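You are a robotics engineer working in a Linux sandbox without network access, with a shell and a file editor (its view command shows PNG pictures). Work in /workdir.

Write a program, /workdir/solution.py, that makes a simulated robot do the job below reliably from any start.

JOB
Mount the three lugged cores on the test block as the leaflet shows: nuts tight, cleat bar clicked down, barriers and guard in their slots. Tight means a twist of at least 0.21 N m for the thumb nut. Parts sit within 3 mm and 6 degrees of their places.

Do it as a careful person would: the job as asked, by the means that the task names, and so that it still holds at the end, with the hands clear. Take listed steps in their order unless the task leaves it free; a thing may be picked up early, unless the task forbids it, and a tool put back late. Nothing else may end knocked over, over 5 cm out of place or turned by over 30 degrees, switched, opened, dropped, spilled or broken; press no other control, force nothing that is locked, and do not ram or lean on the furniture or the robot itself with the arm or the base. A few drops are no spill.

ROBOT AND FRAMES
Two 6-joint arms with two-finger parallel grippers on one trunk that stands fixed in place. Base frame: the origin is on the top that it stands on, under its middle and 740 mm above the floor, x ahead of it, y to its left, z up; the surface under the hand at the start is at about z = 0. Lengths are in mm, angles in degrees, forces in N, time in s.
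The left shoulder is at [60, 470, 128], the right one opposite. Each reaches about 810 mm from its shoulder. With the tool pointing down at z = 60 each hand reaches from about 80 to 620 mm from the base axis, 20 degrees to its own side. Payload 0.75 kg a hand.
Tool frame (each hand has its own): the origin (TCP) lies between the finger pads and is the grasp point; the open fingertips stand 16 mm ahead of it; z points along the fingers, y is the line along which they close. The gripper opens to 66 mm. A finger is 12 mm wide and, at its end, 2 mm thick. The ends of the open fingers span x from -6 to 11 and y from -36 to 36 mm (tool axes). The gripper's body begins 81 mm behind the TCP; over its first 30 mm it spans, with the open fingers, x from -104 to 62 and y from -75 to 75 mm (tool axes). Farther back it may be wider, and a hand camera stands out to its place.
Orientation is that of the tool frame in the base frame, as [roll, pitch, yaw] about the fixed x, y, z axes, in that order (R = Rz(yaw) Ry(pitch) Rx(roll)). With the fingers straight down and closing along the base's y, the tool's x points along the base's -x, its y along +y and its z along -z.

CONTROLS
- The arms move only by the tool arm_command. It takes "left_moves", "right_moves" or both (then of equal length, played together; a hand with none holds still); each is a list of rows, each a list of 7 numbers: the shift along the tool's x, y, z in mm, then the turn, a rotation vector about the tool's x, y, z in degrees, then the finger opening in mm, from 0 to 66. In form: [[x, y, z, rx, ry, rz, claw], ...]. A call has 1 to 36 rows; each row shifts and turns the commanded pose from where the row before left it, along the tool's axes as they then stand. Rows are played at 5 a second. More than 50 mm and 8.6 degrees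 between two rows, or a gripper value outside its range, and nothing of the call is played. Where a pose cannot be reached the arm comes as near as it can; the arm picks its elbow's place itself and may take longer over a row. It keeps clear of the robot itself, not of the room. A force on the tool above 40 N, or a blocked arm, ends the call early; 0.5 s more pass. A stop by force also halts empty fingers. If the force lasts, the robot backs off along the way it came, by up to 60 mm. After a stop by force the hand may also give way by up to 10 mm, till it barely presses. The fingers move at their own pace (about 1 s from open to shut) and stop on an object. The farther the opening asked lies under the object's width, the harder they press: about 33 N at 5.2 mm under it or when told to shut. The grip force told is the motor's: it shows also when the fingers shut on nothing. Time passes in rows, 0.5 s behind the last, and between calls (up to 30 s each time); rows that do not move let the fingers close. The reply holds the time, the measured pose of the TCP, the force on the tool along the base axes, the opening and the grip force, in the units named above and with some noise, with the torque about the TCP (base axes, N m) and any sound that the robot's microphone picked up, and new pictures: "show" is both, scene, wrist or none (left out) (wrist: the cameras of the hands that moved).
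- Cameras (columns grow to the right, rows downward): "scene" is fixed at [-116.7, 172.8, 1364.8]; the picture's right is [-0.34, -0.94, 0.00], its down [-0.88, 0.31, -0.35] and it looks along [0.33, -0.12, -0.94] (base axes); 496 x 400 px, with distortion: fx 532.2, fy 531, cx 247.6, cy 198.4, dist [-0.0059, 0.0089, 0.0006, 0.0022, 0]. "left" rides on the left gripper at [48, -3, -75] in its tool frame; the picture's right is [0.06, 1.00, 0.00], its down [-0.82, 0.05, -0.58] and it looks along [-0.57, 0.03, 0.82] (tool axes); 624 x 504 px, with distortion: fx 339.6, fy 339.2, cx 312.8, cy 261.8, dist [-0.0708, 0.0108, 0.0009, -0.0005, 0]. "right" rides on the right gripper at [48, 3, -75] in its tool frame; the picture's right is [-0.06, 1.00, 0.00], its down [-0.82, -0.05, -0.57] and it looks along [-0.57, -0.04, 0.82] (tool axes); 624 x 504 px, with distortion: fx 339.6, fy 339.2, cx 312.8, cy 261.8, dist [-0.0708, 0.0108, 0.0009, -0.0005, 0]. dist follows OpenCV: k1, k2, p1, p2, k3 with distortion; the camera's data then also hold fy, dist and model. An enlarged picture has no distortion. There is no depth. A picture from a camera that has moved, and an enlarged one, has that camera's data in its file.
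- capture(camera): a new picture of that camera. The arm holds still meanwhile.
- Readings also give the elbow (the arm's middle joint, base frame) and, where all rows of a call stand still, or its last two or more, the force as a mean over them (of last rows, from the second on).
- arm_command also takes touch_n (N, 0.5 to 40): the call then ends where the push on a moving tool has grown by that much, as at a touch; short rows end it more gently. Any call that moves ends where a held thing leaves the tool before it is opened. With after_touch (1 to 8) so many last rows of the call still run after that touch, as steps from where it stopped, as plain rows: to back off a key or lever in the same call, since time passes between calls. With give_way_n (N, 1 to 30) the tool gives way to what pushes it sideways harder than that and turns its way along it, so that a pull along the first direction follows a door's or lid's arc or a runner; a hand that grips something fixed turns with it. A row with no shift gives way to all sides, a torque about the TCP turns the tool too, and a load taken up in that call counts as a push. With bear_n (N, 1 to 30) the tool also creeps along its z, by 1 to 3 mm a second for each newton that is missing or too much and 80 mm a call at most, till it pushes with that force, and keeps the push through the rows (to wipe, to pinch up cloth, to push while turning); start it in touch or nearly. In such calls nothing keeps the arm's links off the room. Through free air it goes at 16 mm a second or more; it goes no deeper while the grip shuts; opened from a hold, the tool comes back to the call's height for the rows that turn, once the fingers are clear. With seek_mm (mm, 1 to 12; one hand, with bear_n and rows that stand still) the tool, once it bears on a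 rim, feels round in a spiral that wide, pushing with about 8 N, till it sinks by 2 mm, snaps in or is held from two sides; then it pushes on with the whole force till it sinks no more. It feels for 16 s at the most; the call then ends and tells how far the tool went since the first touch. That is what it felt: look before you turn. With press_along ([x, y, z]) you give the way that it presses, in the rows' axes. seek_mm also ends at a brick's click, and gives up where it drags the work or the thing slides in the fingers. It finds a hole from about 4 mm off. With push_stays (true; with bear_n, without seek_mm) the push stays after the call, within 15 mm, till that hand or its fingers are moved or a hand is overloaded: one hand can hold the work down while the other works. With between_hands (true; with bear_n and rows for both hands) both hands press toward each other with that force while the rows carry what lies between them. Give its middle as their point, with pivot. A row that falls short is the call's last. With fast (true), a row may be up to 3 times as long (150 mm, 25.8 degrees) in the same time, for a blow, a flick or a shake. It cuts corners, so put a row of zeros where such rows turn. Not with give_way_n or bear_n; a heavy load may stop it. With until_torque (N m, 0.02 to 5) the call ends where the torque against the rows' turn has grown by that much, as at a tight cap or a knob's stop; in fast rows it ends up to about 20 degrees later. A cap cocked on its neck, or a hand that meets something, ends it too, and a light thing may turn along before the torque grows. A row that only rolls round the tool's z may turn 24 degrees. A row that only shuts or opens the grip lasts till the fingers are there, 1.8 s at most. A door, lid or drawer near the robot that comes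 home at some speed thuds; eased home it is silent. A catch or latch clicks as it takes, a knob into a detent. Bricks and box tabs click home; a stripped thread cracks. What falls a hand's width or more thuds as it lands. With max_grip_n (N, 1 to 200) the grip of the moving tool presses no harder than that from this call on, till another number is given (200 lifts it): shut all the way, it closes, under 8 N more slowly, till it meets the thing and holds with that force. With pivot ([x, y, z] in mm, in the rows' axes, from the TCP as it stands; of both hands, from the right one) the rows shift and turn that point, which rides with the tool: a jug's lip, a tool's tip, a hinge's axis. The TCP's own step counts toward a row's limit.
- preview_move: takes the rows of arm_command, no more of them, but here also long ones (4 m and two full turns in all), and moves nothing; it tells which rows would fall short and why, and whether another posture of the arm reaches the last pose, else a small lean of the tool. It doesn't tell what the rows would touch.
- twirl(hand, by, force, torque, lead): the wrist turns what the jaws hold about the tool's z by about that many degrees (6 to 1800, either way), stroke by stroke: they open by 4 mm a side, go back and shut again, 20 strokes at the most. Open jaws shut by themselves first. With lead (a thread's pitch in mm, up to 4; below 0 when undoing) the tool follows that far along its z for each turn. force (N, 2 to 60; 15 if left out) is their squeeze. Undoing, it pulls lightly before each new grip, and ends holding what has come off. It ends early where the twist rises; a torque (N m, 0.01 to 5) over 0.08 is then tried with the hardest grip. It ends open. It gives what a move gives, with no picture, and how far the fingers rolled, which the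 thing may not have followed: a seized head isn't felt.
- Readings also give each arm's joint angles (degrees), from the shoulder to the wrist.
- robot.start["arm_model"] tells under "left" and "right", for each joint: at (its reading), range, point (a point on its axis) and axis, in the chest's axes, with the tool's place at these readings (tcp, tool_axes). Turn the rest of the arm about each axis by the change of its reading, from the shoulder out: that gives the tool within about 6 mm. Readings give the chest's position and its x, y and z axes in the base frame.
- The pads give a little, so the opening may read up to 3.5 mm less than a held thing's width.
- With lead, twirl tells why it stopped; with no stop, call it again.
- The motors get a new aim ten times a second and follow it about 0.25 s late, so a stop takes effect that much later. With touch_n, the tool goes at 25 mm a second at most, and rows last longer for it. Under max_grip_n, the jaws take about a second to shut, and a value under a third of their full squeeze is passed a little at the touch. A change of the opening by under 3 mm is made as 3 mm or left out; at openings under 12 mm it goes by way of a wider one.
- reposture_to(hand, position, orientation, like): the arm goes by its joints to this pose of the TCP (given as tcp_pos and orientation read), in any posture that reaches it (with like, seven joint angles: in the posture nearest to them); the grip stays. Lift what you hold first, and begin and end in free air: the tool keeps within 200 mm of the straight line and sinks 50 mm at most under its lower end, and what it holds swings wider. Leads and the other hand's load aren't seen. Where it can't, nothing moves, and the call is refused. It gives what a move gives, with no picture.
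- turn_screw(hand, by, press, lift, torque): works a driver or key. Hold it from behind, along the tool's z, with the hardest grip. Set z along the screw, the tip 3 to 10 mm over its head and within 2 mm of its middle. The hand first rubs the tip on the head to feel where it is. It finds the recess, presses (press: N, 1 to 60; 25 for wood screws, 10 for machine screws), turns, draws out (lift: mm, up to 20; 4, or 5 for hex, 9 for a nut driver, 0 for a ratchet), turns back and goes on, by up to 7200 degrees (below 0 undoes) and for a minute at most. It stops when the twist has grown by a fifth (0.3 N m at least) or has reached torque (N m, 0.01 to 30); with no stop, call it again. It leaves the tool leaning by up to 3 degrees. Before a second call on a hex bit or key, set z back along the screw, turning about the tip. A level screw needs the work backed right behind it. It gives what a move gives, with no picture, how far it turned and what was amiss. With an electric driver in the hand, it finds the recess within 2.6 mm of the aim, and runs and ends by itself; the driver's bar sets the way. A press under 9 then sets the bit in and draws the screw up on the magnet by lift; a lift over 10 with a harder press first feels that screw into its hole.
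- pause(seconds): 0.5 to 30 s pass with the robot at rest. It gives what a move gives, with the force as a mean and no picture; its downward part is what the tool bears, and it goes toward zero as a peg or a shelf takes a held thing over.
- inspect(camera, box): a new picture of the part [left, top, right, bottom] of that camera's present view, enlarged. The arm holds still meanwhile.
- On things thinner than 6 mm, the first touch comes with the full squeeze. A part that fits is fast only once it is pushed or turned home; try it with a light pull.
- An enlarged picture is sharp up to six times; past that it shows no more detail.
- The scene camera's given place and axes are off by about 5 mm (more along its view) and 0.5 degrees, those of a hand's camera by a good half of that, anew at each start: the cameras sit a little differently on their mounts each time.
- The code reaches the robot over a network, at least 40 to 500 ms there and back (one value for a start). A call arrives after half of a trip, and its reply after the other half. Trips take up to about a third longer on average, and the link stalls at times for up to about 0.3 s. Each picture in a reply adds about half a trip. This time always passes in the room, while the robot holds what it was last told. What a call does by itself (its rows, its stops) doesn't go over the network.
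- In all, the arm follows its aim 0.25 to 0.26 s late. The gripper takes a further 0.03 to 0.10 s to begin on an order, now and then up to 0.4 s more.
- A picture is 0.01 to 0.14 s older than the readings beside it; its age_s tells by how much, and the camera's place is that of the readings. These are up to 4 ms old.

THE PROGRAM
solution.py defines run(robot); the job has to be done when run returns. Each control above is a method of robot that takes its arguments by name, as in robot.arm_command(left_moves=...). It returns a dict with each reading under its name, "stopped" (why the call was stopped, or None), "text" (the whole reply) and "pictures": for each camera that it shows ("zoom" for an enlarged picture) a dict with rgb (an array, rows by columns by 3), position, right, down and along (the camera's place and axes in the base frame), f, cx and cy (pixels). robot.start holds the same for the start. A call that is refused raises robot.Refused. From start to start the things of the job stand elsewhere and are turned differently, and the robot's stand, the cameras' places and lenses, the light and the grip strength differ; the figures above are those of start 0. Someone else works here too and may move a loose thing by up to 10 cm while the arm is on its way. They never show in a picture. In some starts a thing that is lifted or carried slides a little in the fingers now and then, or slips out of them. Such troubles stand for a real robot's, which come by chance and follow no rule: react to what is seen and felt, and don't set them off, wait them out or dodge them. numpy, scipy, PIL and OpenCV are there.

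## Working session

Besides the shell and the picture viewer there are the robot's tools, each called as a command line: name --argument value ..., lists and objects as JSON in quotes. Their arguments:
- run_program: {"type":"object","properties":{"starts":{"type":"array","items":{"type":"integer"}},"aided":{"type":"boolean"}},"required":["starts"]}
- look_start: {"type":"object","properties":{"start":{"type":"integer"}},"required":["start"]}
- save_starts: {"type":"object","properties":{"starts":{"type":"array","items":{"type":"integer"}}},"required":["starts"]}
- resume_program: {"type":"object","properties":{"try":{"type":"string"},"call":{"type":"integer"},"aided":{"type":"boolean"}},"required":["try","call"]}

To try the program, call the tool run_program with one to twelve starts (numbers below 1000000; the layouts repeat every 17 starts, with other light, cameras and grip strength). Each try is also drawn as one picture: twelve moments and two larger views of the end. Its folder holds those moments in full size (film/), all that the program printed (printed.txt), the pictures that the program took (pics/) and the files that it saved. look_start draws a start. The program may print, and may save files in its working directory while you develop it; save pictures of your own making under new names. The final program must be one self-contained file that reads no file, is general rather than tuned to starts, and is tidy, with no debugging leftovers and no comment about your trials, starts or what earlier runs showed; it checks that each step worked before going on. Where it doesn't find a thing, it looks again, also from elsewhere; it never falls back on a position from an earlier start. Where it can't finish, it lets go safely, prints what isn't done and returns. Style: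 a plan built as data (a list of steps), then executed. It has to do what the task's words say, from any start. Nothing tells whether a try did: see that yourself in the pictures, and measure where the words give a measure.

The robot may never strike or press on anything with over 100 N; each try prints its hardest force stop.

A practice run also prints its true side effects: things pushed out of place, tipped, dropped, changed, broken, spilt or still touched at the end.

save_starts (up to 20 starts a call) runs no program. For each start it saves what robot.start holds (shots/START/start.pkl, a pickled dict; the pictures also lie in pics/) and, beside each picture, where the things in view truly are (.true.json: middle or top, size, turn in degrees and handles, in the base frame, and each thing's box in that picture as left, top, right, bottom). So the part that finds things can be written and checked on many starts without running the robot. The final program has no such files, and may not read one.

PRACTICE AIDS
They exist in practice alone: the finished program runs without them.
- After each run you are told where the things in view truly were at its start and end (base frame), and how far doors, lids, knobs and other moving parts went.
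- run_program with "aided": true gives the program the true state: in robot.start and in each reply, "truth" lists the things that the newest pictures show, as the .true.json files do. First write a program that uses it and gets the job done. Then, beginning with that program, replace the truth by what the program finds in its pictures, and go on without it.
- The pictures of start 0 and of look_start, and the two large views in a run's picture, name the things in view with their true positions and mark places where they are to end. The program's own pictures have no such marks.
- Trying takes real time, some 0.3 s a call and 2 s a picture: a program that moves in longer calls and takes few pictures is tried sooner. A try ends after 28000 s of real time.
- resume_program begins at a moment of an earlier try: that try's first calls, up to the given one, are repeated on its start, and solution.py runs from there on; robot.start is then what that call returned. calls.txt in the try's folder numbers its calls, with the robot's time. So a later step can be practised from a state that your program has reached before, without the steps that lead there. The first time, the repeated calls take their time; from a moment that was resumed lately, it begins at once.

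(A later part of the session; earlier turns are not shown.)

```bash
cd /workdir; cat src/c_shapes.py src/d_hand.py
```

```text
# --------------------------------------------------------------------------------------- things

STEP_TO = {"red": (2, -1, -1), "yellow": (1, 0.8, -1.8), "blue": (-1, -0.4, 1.4),
           "brass": (1, 0.2, -1.55), "green": (-1, 1, 0), "wood": (0.4, -1, -0.6)}
PHASES = {"red": -75.0, "yellow": 0.0, "blue": 75.0}
STUD_Y, STUD_TOP, SEAT_Z = 45.0, 46.0, 32.0
SADDLE_Y, SADDLE_TOP, PIN_X, PIN_TOP = -60.0, 50.0, 37.5, 61.5
INNER_SLOT, OUTER_SLOT, SLOT_FLOOR, SLOT_TOP = 37.5, 112.5, 12.0, 26.0
LUG_HOLE, LUG_THICKNESS, HOLDER_SLOT = 63.0, 4.0, 30.0


def block_shape():
    """The test block: x along the row of studs, y toward the studs, z up from the table."""
    shape = Shape(1)
    shape.rectangle((0, 0, 9.7), (130, 94.95), (24, 18), DARK)
    shape.fill((-130, -95, 0), (130, 95, 9))
    for (paint, x), step in zip(PHASES.items(), ((120, 15, 17), (130, 120, 0), (-20, 20, 92))):
        shape.rectangle((x, -22, 12.55), (14.15, 14.15), (7, 7), step)
        shape.ring((x, STUD_Y, 31.7), 11.8, 24, (1, 0.5, -1.5))
        shape.ring((x, STUD_Y, 45.5), 2.85, 10, BRIGHT)
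        shape.fill((x - 3.5, STUD_Y - 3.5, 0), (x + 3.5, STUD_Y + 3.5, 44))
        shape.fill((x - 11, STUD_Y - 11, 0), (x + 11, STUD_Y + 11, 29))
        shape.paint(paint, 0.12, (x - 7, x + 7), (-28, -16), 12)
        shape.paint("yellow", 0.05, (x - 6, x + 6), (STUD_Y,), SEAT_Z)
    for side in (-1, 1):
        for x in (side * INNER_SLOT, side * OUTER_SLOT):
            shape.rectangle((x, STUD_Y, SLOT_TOP), (6.3, 39.2), (2, 14), BRIGHT)
            shape.rectangle((x, STUD_Y, SLOT_TOP), (4.1, 37.15), (2, 14), DARK)
            shape.fill((x - 6, STUD_Y - 39, 0), (x + 6, STUD_Y + 39, SLOT_TOP - 1))
        shape.ring((side * PIN_X, SADDLE_Y, 61.2), 2.5, 12, BRIGHT)
        shape.fill((side * PIN_X - 3, SADDLE_Y - 3, 0), (side * PIN_X + 3, SADDLE_Y + 3, 60))
        for x, half, count in ((side * 37.5, 25.4, 12), (side * 94.9, 7.8, 4)):
            shape.rectangle((x, SADDLE_Y, 50.35), (half, 9.1), (count, 4), BRIGHT)
            shape.fill((x - half, SADDLE_Y - 9, 0), (x + half, SADDLE_Y + 9, SADDLE_TOP - 1))
    shape.paint("dark", 0.3, (-120, -50, 50, 120), (-88, -25, -3), 12)
    shape.paint("dark", 0.19, (-95, -56, -19, 19, 56, 95), (88,), 12)
    shape.paint("dark", -0.25, (-141, 141), (-70, 0, 70), 12)
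    shape.paint("dark", -0.25, (-100, 0, 100), (-106, 106), 12)
    return shape


def core_shape(paint):
    """A core: y toward the lug, z up from its underside."""
    shape, step = Shape(2.5), STEP_TO[paint]
    shape.tube((0, -75, 9), (0, 10.5, 9), 8.85, 24, step)
    shape.ring((0, -75, 9), 8.3, 24, step, -Y, (0, 90), outline=True)
    shape.ring((0, 10.5, 9), 8.3, 24, step, Y, (0, 90), outline=True)
    shape.ring((0, 10.5, 9), 8.3, 24, step, Y, (0, 90))
    shape.rectangle((0, 60.2, 3.5), (10.6, 14.3), (6, 8), EITHER)
    shape.ring((0, LUG_HOLE, 3.5), 5.0, 16, DARK)
    shape.fill((-6, -74, 3), (6, 40, 15))
    shape.fill((-10, 46, 0), (10, 74, 2.5))
    shape.paint(paint, 0.85, (-3, 3), np.linspace(-69, 5, 5), 12)
    shape.paint(paint, -0.6, (-15, 15), (-65, -32, 0), 12)
    shape.paint(paint, -0.6, (0,), (-83, -90, 19, 28), 12)
    shape.paint("white", 0.15, (-7, 7), (51, 70), 4)
    return shape


def nut_shape():
    shape, step = Shape(3), STEP_TO["brass"]
    shape.ring((0, 0, 18), 13.2, 40, step, Z, (0, 45), outline=True)
    shape.ring((0, 0, 16.8), 14.4, 40, step, Z, (45, 90), outline=True)
    shape.ring((0, 0, 6.4), 14.4, 40, step, -Z, (0, 90), outline=True)
    shape.tube((0, 0, 6.4), (0, 0, 16.8), 14.4, 5, step)
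    shape.ring((0, 0, 17.8), 4.9, 16, DARK)
    shape.fill((-10, -10, 0), (10, 10, 16))
    for angle in np.radians(np.arange(0, 360, 45)):
        shape.paint("yellow", 1 / 8, (10 * np.cos(angle),), (10 * np.sin(angle),), 16)
        shape.paint("yellow", -2 / 8, (23 * np.cos(angle),), (23 * np.sin(angle),), 12)
    return shape


def bar_shape():
    """The cleat bar: x along it."""
    shape = Shape(1)
    shape.slab((-104.7, -11, 0.5), (104.7, 11, 11), (40, 4, 0), DARK)
    shape.rectangle((0, 0, 24), (20, 6), (10, 3), BRIGHT)
    shape.fill((-21, -7, 5), (21, 7, 22))
    for side in (-1, 1):
        shape.ring((side * PIN_X, 0, 11), 5.5, 16, DARK)
        shape.line((-104, side * 11, 11), (104, side * 11, 11), 40, side * Y, BRIGHT, (Z, side * Y))
    shape.paint("black", 1, np.linspace(-98, 98, 8), (-5, 5), 8)
    shape.paint("black", -0.8, np.linspace(-90, 90, 5), (-20, 20), 8)
    shape.paint("black", -0.5, (-114, 114), (0,), 8)
    return shape


def barrier_shape():
    """A barrier: x across it, z up from its foot."""
    shape = Shape(0.5)
    shape.slab((-1.9, -34.8, 0), (1.9, 34.8, 59.8), (1, 16, 14), STEP_TO["green"], 0.4)
    shape.rectangle((0, 0, 60), (1.35, 34.4), (0, 8), BRIGHT)
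    for z in (58, 45, 30):
        shape.paint("green", 1 / 3, (0,), np.linspace(-30, 30, 5), z)
    return shape


def guard_shape():
    """The guard: x from leg to leg, z up from its feet."""
    shape = Shape(2)
    shape.slab((-25, -8, 70), (25, 8, 94), (16, 10, 8), DARK, 3)
    for side in (-1, 1):
        shape.rectangle((0, side * 31, 70.2), (112, 3), (20, 0), STEP_TO["yellow"])
        shape.fill((side * OUTER_SLOT - 2, -35, 0), (side * OUTER_SLOT + 2, 35, 66))
    shape.fill((-114, -35, 66), (114, 35, 68))
    shape.paint("yellow", 0.7, np.linspace(-106, 106, 6), (-31, 31), 70)
    shape.paint("yellow", -0.5, np.linspace(-90, 90, 3), (-43, -19, 19, 43), 70)
    shape.paint("yellow", -0.2, (-120, 120), (-31, 31), 70)
    shape.paint("black", 0.3, (-18, 0, 18), (-3, 3), 85)
    shape.paint("black", -0.2, (-42, 42), (0,), 85)
    return shape


def fallen_core_shape(paint):
    shape = core_shape(paint)
    shape.rectangle((0, 60.2, 0.3), (10.6, 14.3), (6, 8), EITHER, -Z)
    shape.ring((0, LUG_HOLE, 0.3), 5.0, 16, DARK, -Z)
    return shape


def fallen_nut_shape():
    shape = nut_shape()
    shape.ring((0, 0, 0), 8.6, 30, EITHER, -Z, (0, 90), outline=True)
    shape.tube((0, 0, 0.5), (0, 0, 6), 8.9, 2, EITHER)
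    shape.ring((0, 0, 0.5), 4.4, 16, DARK, -Z)
    shape.boxes = np.array([[(-x * radius, -y * radius, low), (x * radius, y * radius, high)]
                            for x, y in ((0.7, 0.7), (0.92, 0.38), (0.38, 0.92))
                            for radius, low, high in ((14.2, 6.6, 17), (8.4, 0.8, 7))])
    return shape


def fallen_bar_shape():
    shape = bar_shape()
    shape.slab((-22, -8, 11), (22, 8, 24), (10, 3, 3), DARK, 2)
    for side in (-1, 1):
        shape.ring((side * PIN_X, 0, 0.5), 5.5, 16, EITHER, -Z)
    return shape


def fallen_barrier_shape():
    shape = Shape(0.5)
    shape.slab((-1.9, -34.8, 0.2), (1.9, 34.8, 59.8), (0, 16, 14), STEP_TO["green"], 0.4)
    for z in (5, 30, 55):
        shape.paint("green", 1 / 3, (0,), (-29, 0, 29), z)
    return shape


def fallen_guard_shape():
    shape = guard_shape()
    shape.slab((-114.5, -35, 66), (114.5, 35, 70), (24, 0, 0), EITHER, 0.3)
    for side in (-1, 1):
        shape.slab((side * OUTER_SLOT - 2, -35, 0), (side * OUTER_SLOT + 2, 35, 66), (0, 10, 10), EITHER, 0.3)
    return shape


def holder_shape():
    """The barriers' holder: its slots lie across x."""
    shape = Shape(1)
    shape.slab((-60, -45, 0), (60, 45, 12), (24, 18, 0), STEP_TO["wood"], 0.5)
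    for x in (-HOLDER_SLOT, HOLDER_SLOT):
        shape.rectangle((x, 0, SLOT_TOP), (4.1, 37.15), (2, 10), DARK)
        shape.fill((x - 6, -39, 0), (x + 6, 39, SLOT_TOP - 1))
    shape.paint("wood or green", 0.9, (-52, -8, 8, 52), (-37, -12, 12, 37), 12)
    shape.paint("green", 0.2, (-HOLDER_SLOT, HOLDER_SLOT), (-28, -10, 10, 28), 66)
    shape.paint("wood", -0.6, (-69, 69), (-30, 0, 30), 12)
    shape.paint("wood", -0.6, (-45, 0, 45), (-54, 54), 12)
    return shape


def leaflet_shape():
    """The leaflet on its stand: x along it, its face looking toward -y."""
    shape = Shape()
    for share in (0.02, 0.2, 0.47, 0.8, 0.97):
        y, z = -96 + 150 * share, round(265 * share)
        shape.paint("white", 0.2, np.linspace(-204, 204, 9), (y,), z)
        shape.paint("white", -0.15, (-222, 222), (y,), z)
    shape.paint("white", -0.4, np.linspace(-180, 180, 5), (-108,), 0)
    shape.paint("white", -0.2, np.linspace(-180, 180, 5), (62,), 278)
    for z in range(0, 265, 38):
        shape.fill((-210, -96 + 150 * z / 265, z), (210, 96, z + 38))
    return shape


FINGER_TIP = 16.0


def finger_corners(opening, side):
    """Along a finger's outline in its camera: the outer edge, the tip and the inner edge."""
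    corners = np.array([(14.4, 16.15, -14), (8.8, 1.65, 16), (8.8, 0, 16), (-1.1, 0, 16), (-20.85, 5.4, -39)])
    return (corners + (0, opening / 2, 0)) * (1, side, 1)


def fingers_shape(opening):
    shape = Shape()
    for side in (-1, 1):
        outer, back, front, rear, inner = finger_corners(opening, side)
        shape.line(outer, back, 16, X, DARK, (-Z, -Z))
        shape.line(back, front, 2, X, DARK, (-Z, -Z))
        shape.line(front, rear, 8, -side * Y, DARK, (-Z, -Z))
        shape.line(rear, inner, 24, -side * Y, DARK, (X, X))
    return shape


# ---------------------------------------------------------------------------------------- hands

DOWN = turn(1, 180)
OPEN, LIFT = 66.0, 55.0
SAG = np.array([0, 0.15, 0.14, 0.8, 0.8, 0])
RUN_UP = np.array([0.9, 0, 1.7])
LINK_BOXES = ([[(-50, -50, -60), (50, 50, 35)]],
              [[(-30, -45, -20), (30, 45, 300)], [(-30, -55, 265), (100, 55, 340)]],
              [[(-25, -45, 0), (25, 45, 200)]],
              [[(-25, -50, -100), (25, 50, 25)]],
              [[(-30, -50, 0), (60, 50, 75)]])


class Trouble(Exception):
    """Something that keeps a step from going on as planned, and how often it is worth putting up with."""

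    def __init__(self, text, patience=6):
        super().__init__(text)
        self.patience = patience


def slack_at(joints):
    """By how many degrees friction lets each joint trail its aim."""
    return np.array([0.3, 0.15 + 0.075 * abs(arm_loads(joints)[1]), 0.48, 0.1, 0.08, 0.28])


@cache
def gripper_boxes(opening):
    """Boxes round the gripper's rail, its cameras and slices of the tapering fingers."""
    boxes = [[(-27, -77, -104), (27, 77, -71)], [(-112, -27, -142), (-58, 27, -90)],
             [(-60, -23, -142), (22, 23, -84)], [(22, -11, -98), (65, 11, -70)]]
    for low, high in itertools.pairwise((0, 5, 11, 22, 34, 48, 88)):
        for side in (-1, 1):
            ys = sorted(side * (opening / 2 + y) for y in (0.09 * low, min(2 + 0.48 * high, 31)))
            boxes.append([(max(-2 - 0.36 * high, -29), ys[0], FINGER_TIP - high),
                          (min(9 + 0.3 * high, 30), ys[1], FINGER_TIP - low)])
    return np.array(boxes, float)


class Hand:
    """One arm with its gripper and camera. Poses and joint angles here are the calibrated ones."""

    def __init__(self, robot, side):
        self.robot, self.side = robot, side
        self.sign = 1 if side == "left" else -1
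        self.shoulder = np.array([60.0, 470.0 * self.sign, 128.0])
        self.offsets, self.drag = np.zeros(6), np.zeros(6)
        self.opening, self.held, self.table = OPEN, None, None
        self.read(robot.start)
        self.eye = inverse(self.tool) @ Picture(robot.start["pictures"][side]).pose
        self.table = self.picture(robot.start["pictures"][side]).table_colour()

    def read(self, reply):
        """Takes a reply's readings; the TCP's pose refines the coarsely rounded joint angles."""
        angles = np.array(reply[f"{self.side}_joint angles"], float)[[0, 1, 3, 4, 5, 6]]
        angles[[0, 3, 5]] *= -self.sign
        frames = arm_frames(self.shoulder, angles)
        tool = frames[-1]
        turned = Rotation.from_euler("xyz", reply[f"{self.side}_orientation"], degrees=True)
        error = np.r_[reply[f"{self.side}_tcp_pos"] - tool[:3, 3],
                      (turned * Rotation.from_matrix(tool[:3, :3].T)).as_rotvec(degrees=True)]
        slope, weights = arm_jacobian(frames, tool[:3, 3]), sureness(0.12, 0.05)
        self.readings = angles + np.linalg.solve(slope.T @ weights @ slope + np.eye(6) / 0.04 ** 2,
                                                 slope.T @ weights @ error)
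        self.width = reply[f"{self.side}_grip_width"]
        self.reply = reply

    @property
    def joints(self):
        return self.readings + self.offsets

    @property
    def tool(self):
        return self.pose_at(self.joints)

    @property
    def twist(self):
        """The torque, in N m, that the last joint works against as it rolls forward."""
        return -np.dot(self.reply[f"{self.side}_torque"], self.tool[:3, 2])

    def pose_at(self, joints):
        return arm_frames(self.shoulder, joints)[-1]

    def joints_for(self, pose):
        """Joint angles for a pose of the tool, or None where it is out of reach."""
        joints = arm_joints(self.shoulder, pose)
        return joints if joints is not None and self.leeway(joints) >= 0 else None

    def leeway(self, joints):
        readings = (joints - self.offsets) * (self.sign, 1, 1, 1, 1, 1)
        return min((readings - JOINT_RANGE[0]).min(), (JOINT_RANGE[1] - readings).min())

    def bodies(self, joints, opening):
        """The arm's boxes, as pairs of a pose and the boxes that ride on it."""
        return list(zip(arm_frames(self.shoulder, joints), map(np.array, (*LINK_BOXES, gripper_boxes(round(opening))))))

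    # Moving

    def play(self, rows, **options):
        rows = [[*map(float, row), float(self.opening)] for row in rows]
        width = self.width
        reply = self.robot.arm_command(**{f"{self.side}_moves": rows}, show="none", **options)
        self.read(reply)
        if self.held and self.opening == 0 and (self.width < 1.2 or self.width < width - 6):
            part, self.held, self.drag = self.held[0], None, np.zeros(6)
            raise Trouble(f"the {part.kind.name} slipped out of the fingers")
        return reply

    def aim_for(self, readings, drag):
        """The pose to ask for: past the sag, and past the slack on the side that each joint drags on."""
        return self.pose_at(readings - SAG * arm_loads(readings) + drag * slack_at(readings))

    def follow(self, path, regrip=False, **options):
        """Runs through a list of joint angles, the fingers moving first if asked; tells if it got there."""
        while len(path):
            before, there, drag, rows = self.readings, self.readings, self.drag, [np.zeros(6)] * regrip
            aim = self.aim_for(there, drag)
            while len(path) and len(rows) < 33:
                step, path = path[0] - self.offsets - there, path[1:]
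                moves = (abs(step) > 0.07) | (step * drag > 0)
                there, drag = there + step * moves, np.where(moves, np.sign(step), drag)
                last, aim = aim, self.aim_for(there, drag)
                rows += split_row(inverse(last) @ aim)
            reply = self.play(rows + [np.zeros(6)], **options)
            if reply["stopped"] or "out of reach" in reply["text"]:
                self.drag = np.zeros(6)
                return False
            slack = slack_at(there)
            self.drag = np.where(abs(self.readings - before) > 2 * slack, drag,
                                 np.clip(drag + (there - self.readings) / slack, -1, 1))
        return True

    def line_to(self, pose, step):
        """Joint angles along the straight line to a pose, in steps of so many mm."""
        start, twist = self.tool, between(self.tool, pose)
        count = int(max(np.linalg.norm(twist[:3]), 4 * np.linalg.norm(twist[3:])) / step) + 1
        path = [arm_joints(self.shoulder, start @ to_pose(twist * k / count)) for k in range(1, count + 1)]
        if any(joints is None or self.leeway(joints) < -4 for joints in path):
            raise Trouble(f"the {self.side} arm can't reach that far")
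        return path

    def glide(self, pose, step=8.0, **options):
        return self.follow(self.line_to(pose, step), **options)

    def slide(self, way, run_up=False):
        """Shifts the TCP by a vector without turning the aim, since the robot turns an aim only roughly."""
        before, frames = self.readings, arm_frames(self.shoulder, self.joints)
        slope, slack = wrist_jacobian(self.joints), slack_at(before)[:3]
        shoulder = arm_jacobian(frames, frames[-1][:3, 3])[:3, 1]
        stuck = np.clip(np.linalg.solve(slope - np.outer(shoulder, Y), way)[1],
                        -slack[1] * (1 + self.drag[1]), slack[1] * (1 - self.drag[1]))
        step, count = np.linalg.solve(slope, way + stuck * shoulder), int(np.linalg.norm(way) / 3) + 1
        steps = [step - RUN_UP, NONE, RUN_UP / 2, RUN_UP / 2] if run_up else [step / count] * count
        to_row = self.aim_for(before, self.drag)[:3, :3].T @ wrist_jacobian(before)
        free = not self.play([np.r_[to_row @ step, NONE] for step in (*steps, NONE)])["stopped"]
        lag = step + run_up * RUN_UP - (self.readings - before)[:3]
        self.drag = free * np.r_[np.clip(self.drag[:3] + lag / slack, -1, 1), self.drag[3:]]
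        return free

    def settle(self, pose, point=NONE, within=0.5, degrees=1.0):
        """Brings a point of the tool to its place, each time by the same run-up, so that friction acts alike."""
        slides = None
        for ease in np.linspace(1, 3, 21):
            error = apply(pose, point) - apply(self.tool, point)
            turned = self.tool[:3, :3] @ between(self.tool, pose)[3:] / ease
            if slides is None or np.linalg.norm(turned[:2]) > min(2 * degrees, 1.5) or abs(turned[2]) > degrees:
                goal, back = self.line_to(pose, np.inf)[-1], np.array([0.3, 0.2, 0.6, 0, -0.8, 0.3])
                free, slides = self.follow([goal - back, goal - back, goal - back / 2, goal]), 0
            elif slides and np.linalg.norm(error[:2]) < within * ease and abs(error[2]) < 1.2 * np.sqrt(ease):
                return
            else:
                free, slides = self.slide(0.6 * error, run_up=True), slides + 1
            if not free:
                break
        raise Trouble(f"the {self.side} arm can't get there")

    def rise(self, mm, step=6.0, **options):
        return self.glide(shift(z=mm) @ self.tool, step, **options)

    def back_off(self, most=LIFT):
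        """Goes straight up, by less where the arm doesn't reach that high."""
        for mm in np.arange(most, 0, -5):
            if self.joints_for(shift(z=mm) @ self.tool) is not None:
                return self.rise(mm)

    def lower_to(self, z):
        """Goes straight down to a height, making up once for falling short."""
        free = self.sink(self.tool[2, 3] - z)
        short = self.tool[2, 3] - z
        return self.sink(min(short, 3)) if free and short > 1 else free

    def sink(self, mm):
        return self.slide(-mm * Z)

    def press(self, newtons, **options):
        """Bears straight down."""
        self.drag = np.zeros(6)
        return self.play(np.zeros((15, 6)), bear_n=newtons, press_along=[*map(float, -self.tool[2, :3])], **options)

    def grip(self, opening, **options):
        self.opening = opening
        self.play(np.zeros((3, 6)), **options)

    # Looking

    def look(self):
        return self.picture(self.robot.capture(camera=self.side)["pictures"][self.side])

    def picture(self, data):
        """A picture of this hand's camera, with the fingers masked."""
        picture = Picture(data, self.table)
        picture.pose = self.tool @ self.eye
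        for side in (-1, 1):
            outer, back, front, rear, inner = finger_corners(self.width - 1.2, side) + (0.3, 0, 0.3)
            outline = np.array([back + 1.3 * (outer - back), back, front, rear, rear + 1.4 * (inner - rear)])
            rays = apply(inverse(self.eye), outline)
            rays /= rays[:, 2:]
            rays = np.vstack([(1.5 * side, min(rays[0, 1], -0.1), 1), rays, (rays[-1, 0], 1.2, 1), (1.5 * side, 1.2, 1)])
            rays = np.vstack([np.linspace(a, b, 8) for a, b in itertools.pairwise(rays)])
            cv2.fillPoly(picture.hidden, [np.round(picture.project(100 * rays)).astype(np.int32)], 1)
        return picture


def split_row(move):
    """Rows within the robot's limits that add up to a move."""
    twist = to_twist(move)
    count = int(max(np.linalg.norm(twist[:3]) / 48, np.linalg.norm(twist[3:]) / 8.4)) + 1
    poses = [to_pose(twist * k / count) for k in range(count + 1)]
    return [between(a, b) for a, b in itertools.pairwise(poses)]
```

```bash
cd /workdir; cat src/e_parts.py src/f_ways.py src/g_calibration.py
```

```text
# ---------------------------------------------------------------------------------------- parts

ROUGH = 5.0


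@dataclass(eq=False)
class Grasp:
    """The tool's pose in a part's frame, the part's width there, and how awkward that hold is.

    One that costs ROUGH or more will do to move a part about, but not to fit it.
    """
    pose: np.ndarray
    width: float
    cost: float


def grasps_at(point, yaw, width, pitches, cost=0.0, rolls=(0,), depth=5.0, ahead=3.0):
    """Holds that pinch a point so deep inside the fingertips, with the tool leaning in various ways."""
    return [Grasp(level(*point, yaw) @ DOWN @ turn(0, roll) @ turn(1, pitch)
                  @ shift(-ahead, 0, depth - abs(roll) / 6 - FINGER_TIP), width, cost + abs(pitch) / 25 + ROUGH * bool(roll))
            for pitch in sorted({sign * pitch for pitch in pitches for sign in (-1, 1)}) for roll in rolls]


@dataclass
class Pinch:
    """Holds for a fallen part: the fingers close along a frame's y axis and come from any side."""
    frame: np.ndarray
    width: float
    cost: float = 0.0
    depth: float = 5.0
    aheads: tuple = (3.0,)
    pitches: tuple = tuple(np.arange(0, 360, 7.5))

    def grasps(self):
        return [Grasp(self.frame @ turn(2, yaw) @ DOWN @ turn(1, pitch) @ shift(-ahead, 0, self.depth - FINGER_TIP),
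                      self.width, self.cost) for yaw, pitch, ahead in grid((0, 180), self.pitches, self.aheads)]


@dataclass
class Fallen:
    """What it takes to set a part upright again: its edges as seen from any side, the holds that it
    offers, and the turns in which it may be let go on the way, the upright one first."""
    shape: Shape
    pinches: list
    turns: list

    @cached_property
    def grasps(self):
        body = solids([(np.eye(4), self.shape.boxes)])
        return [grasp for pinch in self.pinches for grasp in pinch.grasps()
                if clearance(solids([(grasp.pose, gripper_boxes(round(grasp.width) + 2))]), body) > 0]

    @cached_property
    def rests(self):
        """The part on the table in each of those turns, above the origin."""
        middle = self.shape.outer_box[0].mean(0)
        poses = [turned @ shift(*-middle) for turned in self.turns]
        return [shift(z=-self.shape.heights(pose)[0]) @ pose for pose in poses]


@dataclass(eq=False)
class Kind:
    """A sort of part.

    period: it looks the same after this turn. least_score, least_share: of a colour match that is
    worth a closer look, and of its edges that this has to meet. entry: how far above its place it
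    meets the block. lead: its point that has to go in first. yaw_play: how exactly it has to be
    turned for that. clear: how far above a grasp the fingertips are clear of it. lookalikes: poses
    relative to it that a colour match may take for it.
    """
    name: str
    shape: Shape
    grasps: list
    fallen: Fallen
    period: float
    least_score: float
    least_share: float
    count: int = 1
    entry: float = 0.0
    lead: tuple = (0, 0, 0)
    yaw_play: float = 1.0
    clear: float = 16.0
    lookalikes: tuple = ()

    @property
    def middle(self):
        return self.shape.outer_box[0].mean(0)

    @property
    def yaws(self):
        return np.arange(0, self.period, 6 if self.period > 90 else 90)

    def edges_at(self, pose):
        return self.shape if tilt_of(pose) < 15 else self.fallen.shape

    def accepts(self, fit):
        return fit.share > self.least_share and fit.met > 25

    def turns(self, pose):
        return [pose @ turn(2, yaw) for yaw in np.arange(0, 360, self.period)]

    def nearest_turn(self, pose, like):
        """The same placing of the part, described by the frame that is nearest to another."""
        yaw = yaw_of(inverse(pose) @ like)
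        return pose @ turn(2, yaw if self is NUT else yaw - wrap(yaw, self.period))


@dataclass(eq=False)
class Part:
    kind: Kind
    pose: np.ndarray = None
    mounted: bool = False
    doubtful: bool = False
    fallen: bool = False
    last_seen: np.ndarray = None
    failed_holds: list = field(default_factory=list)


LEANS = (0, 8, 14, 20, 27, 34, 40, 46, 52)
ALONG_X, ALONG_Z, TIP_CORNERS = turn(2, 90), turn(0, 90), (0.4, 3.8, 7.3)
CORE_GRASPS = [grasp for y, yaw, cost in ((-2, 90, 0), (-2, -90, 2.5), (-32, 90, ROUGH), (-32, -90, ROUGH))
               for grasp in grasps_at((0, y, 9), yaw, 18, LEANS, cost, rolls=(0, -12, 12))]
CORE_PINCHES = [Pinch(shift(0, y, 9) @ turn(1, roll) @ ALONG_X, 18, abs(y + 10) / 30, 2.5, pitches=(0, -18, 18, -36, 36))
                for y, roll in grid((-2, -32, -62), np.arange(0, 360, 10))]
CORE_TURNS = [turn(1, roll) for roll in (0, 20, -20, 40, -40, 110, -110, 130, -130, 150, -150, 180)]
CORES = {paint: Kind(f"{paint} core", core_shape(paint), CORE_GRASPS,
                     Fallen(fallen_core_shape(paint), CORE_PINCHES, CORE_TURNS),
                     360, 0.55, 0.75, entry=18, lead=(0, 40, 0), yaw_play=0.6, lookalikes=(level(0, -64.5, 0, 180),))
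         for paint in PHASES}
NUT = Kind("thumb nut", nut_shape(), grasps_at((0, 0, 12), 0, 29, LEANS, ahead=1),
           Fallen(fallen_nut_shape(),
                  [Pinch(shift(z=12), 29, depth=4), Pinch(shift(z=2.5), 18, 1.5, 2, TIP_CORNERS),
                   Pinch(shift(z=9) @ ALONG_Z, 18, 1.5, 2, pitches=(0,))],
                  [turn(0, roll) for roll in (0, 90, 180)]),
           15, 0.55, 0.75, count=3, entry=3, yaw_play=5)
BAR = Kind("cleat bar", bar_shape(),
           grasps_at((0, 0, 18.5), 0, 16, LEANS, depth=4) + grasps_at((0, 0, 18.5), 90, 44, LEANS, 2, depth=4),
           Fallen(fallen_bar_shape(),
                  [Pinch(shift(z=18.5) @ ALONG_X, 44, depth=4), Pinch(shift(z=18.5), 16, depth=4),
                   Pinch(shift(z=12) @ ALONG_Z, 24, 0.5, 3), Pinch(shift(z=5.5), 22, 0.5, 3),
                   Pinch(shift(60, 0, 5.5) @ ALONG_Z, 11, 2, 3), Pinch(shift(60, 0, 5.5), 22, 2, 3)],
                  [turn(0, roll) for roll in (0, 45, 90, 140, 180)]),
           180, 0.6, 0.68, entry=12, yaw_play=0.6, clear=13)
BARRIER = Kind("barrier", barrier_shape(), grasps_at((0, 0, 42), 90, 4, LEANS, depth=9),
               Fallen(fallen_barrier_shape(),
                      [Pinch(shift(z=30) @ ALONG_X, 4, depth=-12), Pinch(shift(z=30) @ ALONG_Z, 60, 1, 0.7, TIP_CORNERS)],
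                      [np.eye(4), turn(0, 90), turn(1, 90)]),
               180, 0.3, 0.55, count=2, entry=14, clear=30)
GUARD = Kind("guard", guard_shape(), grasps_at((0, 0, 82), 0, 16, LEANS) + grasps_at((0, 0, 82), 90, 50, LEANS, 2),
             Fallen(fallen_guard_shape(),
                    [Pinch(shift(z=83) @ ALONG_X, 50), Pinch(shift(z=83), 16),
                     Pinch(shift(OUTER_SLOT, 0, 33) @ ALONG_X, 4, 3, -10)],
                    [turn(0, roll) for roll in (0, 90, 140, 180)]),
             180, 0.55, 0.75, entry=14, yaw_play=0.3, clear=20)
HOLDER = Kind("holder", holder_shape(), [], None, 180, 0.4, 0.55)
KINDS = (GUARD, HOLDER, BARRIER, BAR, *CORES.values(), NUT)
BLOCK, LEAFLET = block_shape(), leaflet_shape()
BLOCK_PAINTS = np.array([box for x in PHASES.values() for box in ([(x - 15, -37, 12), (x + 15, -7, 13)],
                                                                  [(x - 13, STUD_Y - 13, 27), (x + 13, STUD_Y + 13, 33)])])

WORK_ROOM = np.array([[(-135, -100, 0), (135, 100, 120)]], float)
TABLE_LOW, TABLE_HIGH = (-80, -680), (680, 680)
STAND = np.array([[(-45, -45, 0), (45, 45, 80)], [(-175, -55, 640), (-55, 55, 770)]]
                 + [[(-38 - 0.3 * z, -22, z + 80), (22 - 0.3 * z, 22, z + 140)] for z in range(0, 560, 60)]
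                 + [box for y in (-470, 470) for box in ([(-45, y - 105, 0), (165, y + 105, 25)],
                                                         [(-150, y - 55, 0), (130, y + 55, 75)])], float)


# ---------------------------------------------------------------------------------- finding ways

def solids(bodies):
    """Middles, axes and half sizes of all boxes of some bodies, each given as a pose and its boxes."""
    bodies = [(pose, boxes) for pose, boxes in bodies if len(boxes)]
    return (np.vstack([apply(pose, boxes.mean(1)) for pose, boxes in bodies]),
            np.concatenate([np.broadcast_to(pose[:3, :3], (len(boxes), 3, 3)) for pose, boxes in bodies]),
            np.vstack([(boxes[:, 1] - boxes[:, 0]) / 2 for _, boxes in bodies]))


def clearance(first, second, enough=60.0):
    """The least distance between two sets of boxes, or a little less; below zero where they overlap."""
    (middles, axes, halves), (other_middles, other_axes, other_halves) = first, second
    apart = other_middles - middles[:, None]
    sizes = np.linalg.norm(halves, axis=1)[:, None] + np.linalg.norm(other_halves, axis=1)
    i, j = np.nonzero(np.linalg.norm(apart, axis=2) < sizes + enough)
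    cosines = abs(axes[i].transpose(0, 2, 1) @ other_axes[j])
    gaps = np.stack([abs(apart[i, j, None] @ axes[i])[:, 0] - halves[i] - (cosines @ other_halves[j, :, None])[..., 0],
                     abs(apart[i, j, None] @ other_axes[j])[:, 0] - other_halves[j] - (halves[i, None] @ cosines)[:, 0]])
    return (np.linalg.norm(np.maximum(gaps, 0), axis=2) + np.minimum(gaps.max(2), 0)).max(0).min(initial=enough)


@cache
def gripper_corners(opening):
    fingers = [finger_corners(opening, side) for side in (-1, 1)]
    return np.vstack([*fingers, *corners_of(gripper_boxes(opening)[:4] + [[-3], [3]])])


def height_over_table(tool, opening):
    """How far the gripper's lowest corner is above the table."""
    return apply(tool, gripper_corners(round(opening)))[:, 2].min()


def is_from_above(tool, opening):
    """Whether the fingers point down steeply enough, and stay clear of the table."""
    return tool[2, 2] < -0.55 and height_over_table(tool, opening) > 0.3


def room_at(hand, joints, obstacles):
    """The clearance of the forearm, the gripper and what it holds, the table included."""
    bodies = hand.bodies(joints, hand.width)[2:]
    tool = bodies[-1][0]
    lowest = height_over_table(tool, hand.width)
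    if hand.held:
        part, hold = hand.held
        bodies.append((tool @ hold, part.kind.shape.bulk))
        lowest = min(lowest, apply(tool @ hold, corners_of(part.kind.shape.bulk))[..., 2].min())
    return min(clearance(solids(bodies), obstacles), lowest)


def drawn_in(hand, joints, height, radius):
    """The same posture of the hand, raised to a height and drawn toward the shoulder as needed."""
    pose = hand.pose_at(joints)
    pose[2, 3] = max(pose[2, 3], height)
    outward = turn(2, joints[0])[:3, 0]
    first = max((pose[:3, 3] - hand.shoulder) @ outward - radius, 0)
    for back in np.arange(first, first + 300, 20):
        found = hand.joints_for(shift(*-back * outward) @ pose)
        if found is not None:
            return found
    return joints


def find_way(hand, goal, obstacles):
    """Joint angles along the shortest clear way to a posture, spaced closely where room is tight."""
    levers, start, ways = np.array([9, 9, 7, 4, 4, 2.2]), hand.joints, []
    for height, radius in itertools.product((0, 110, 150, 190, 240, 300), (900, 450, 350, 270)):
        stops = [start, drawn_in(hand, start, height, radius), drawn_in(hand, goal, height, radius), goal]
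        legs = [np.linspace(a, b, int(np.max(abs(b - a) * levers) / 9) + 2)[1:] for a, b in itertools.pairwise(stops)
                if not np.allclose(a, b)]
        ways.append(np.vstack(legs or [goal]))
    ends, best = [room_at(hand, joints, obstacles) for joints in (start, goal)], (-np.inf, None, None)
    for way in sorted(ways, key=len):
        steps = np.arange(len(way))
        need = np.minimum(np.minimum(ends[0] + 1.5 * steps, ends[1] + 1.5 * steps[::-1]) - 1, 28)
        rooms = []
        for joints, wanted in zip(way, need):
            rooms.append(room_at(hand, joints, obstacles))
            if rooms[-1] - wanted <= best[0]:
                break
        else:
            best = (np.min(rooms - need), way, np.array(rooms))
            if best[0] >= 0:
                break
    _, way, rooms = best
    if rooms.min() < min(*ends, 4) - 2:
        raise Trouble(f"the {hand.side} arm has no clear way")
    speeds = np.minimum(np.clip(rooms / 14, 1, 4), 1 + np.minimum(np.arange(len(way)), np.arange(len(way))[::-1]) / 3)
    times = np.cumsum(1 / speeds)
    ticks = np.linspace(0, times[-1], int(times[-1]) + 1)[1:]
    return np.array([np.interp(ticks, times, angles) for angles in way.T]).T


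@dataclass
class Reach:
    """A hand at a part's place: the part's pose, the tool's, and the opening that has room there."""
    cost: float
    place: np.ndarray = None
    tool: np.ndarray = None
    opening: float = OPEN


def rate_reach(hand, grasp, place, obstacles, lift):
    """How well a hand can come straight down to hold a part at a place, and go up again."""
    tool = place @ grasp.pose
    if not is_from_above(tool, grasp.width):
        return Reach(np.inf)
    postures = [hand.joints_for(shift(z=height) @ tool) for height in (0, lift)]
    if any(joints is None for joints in postures):
        return Reach(np.inf)
    leeways = [min(hand.leeway(joints), (170 - abs(joints[5])) / 3) for joints in postures]
    strain = (2 * ramp(min(leeways), 7, 0) ** 2 + 2.5 * ramp(postures[0][2], 75, 25) ** 2 + abs(postures[0][5]) / 900
              + 4 * abs(tool[2, 1]))
    options = []
    for spare, cost in ((22, 0), (14, 0.15), (8, 0.5)):
        opening = min(grasp.width + spare, OPEN)
        arms = [hand.bodies(joints, opening) for joints in postures]
        room = min(min(clearance(solids(arm[2:]), obstacles), clearance(solids(arm[4:]), solids(arm[:2])) - 22)
                   for arm in arms)
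        if room > 0 and is_from_above(tool, opening):
            options.append(Reach(strain + cost + 2 * ramp(room, 14, 0) ** 2, place, tool, opening))
        if room > 14 and options:
            break
    return min(options, key=lambda reach: reach.cost, default=Reach(np.inf))


def best_reach(hand, kind, grasp, place, obstacles, lift):
    return min((rate_reach(hand, grasp, turned, obstacles, lift) for turned in kind.turns(place)),
               key=lambda reach: reach.cost)


# ---------------------------------------------------------------------------------- calibration

class Calibration:
    """The block's pose, joint offsets and camera mounts that explain all sightings so far."""

    def __init__(self, hands, block):
        self.hands, self.mounts = hands, [hand.eye for hand in hands]
        self.guess = np.r_[block[:2, 3], yaw_of(block), np.zeros(24)]
        self.spread = np.r_[25, 25, 3, np.tile([1.5, 2, 2, 3, 3, 3, 2.5, 2.5, 2.5, 0.3, 0.3, 0.3], 2)]
        self.values, self.sightings, self.block = self.guess, [], block

    def add(self, hand, picture, fit, of_block=True):
        """Takes in a fit of the block, or of the hand's own fingers."""
        scatter = np.linalg.inv(fit.information + sureness(50, 20)) + np.linalg.inv(sureness(0.25, 0.08))
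        self.sightings.append((self.hands.index(hand), hand.readings if of_block else None,
                               inverse(picture.pose) @ fit.pose, np.linalg.cholesky(np.linalg.inv(scatter)).T))

    def unpack(self, values):
        arms = values[3:].reshape(2, 2, 6)
        eyes = [mount @ to_pose(twist) for mount, twist in zip(self.mounts, arms[:, 1])]
        return level(*values[:2], 0, values[2]), arms[:, 0], eyes

    def misfits(self, values):
        block, offsets, eyes = self.unpack(values)
        errors = [(values - self.guess) / self.spread]
        for i, readings, seen, weights in self.sightings:
            thing = np.eye(4) if readings is None else inverse(self.hands[i].pose_at(readings + offsets[i])) @ block
            errors.append(weights @ between(eyes[i] @ seen, thing))
        return np.concatenate(errors)

    def solve(self):
        self.values = least_squares(self.misfits, self.values, loss="soft_l1", f_scale=2.5,
                                    x_scale=self.spread, max_nfev=25).x
        self.block, offsets, eyes = self.unpack(self.values)
        for hand, offset, eye in zip(self.hands, offsets, eyes):
            hand.offsets, hand.eye = offset, eye
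```

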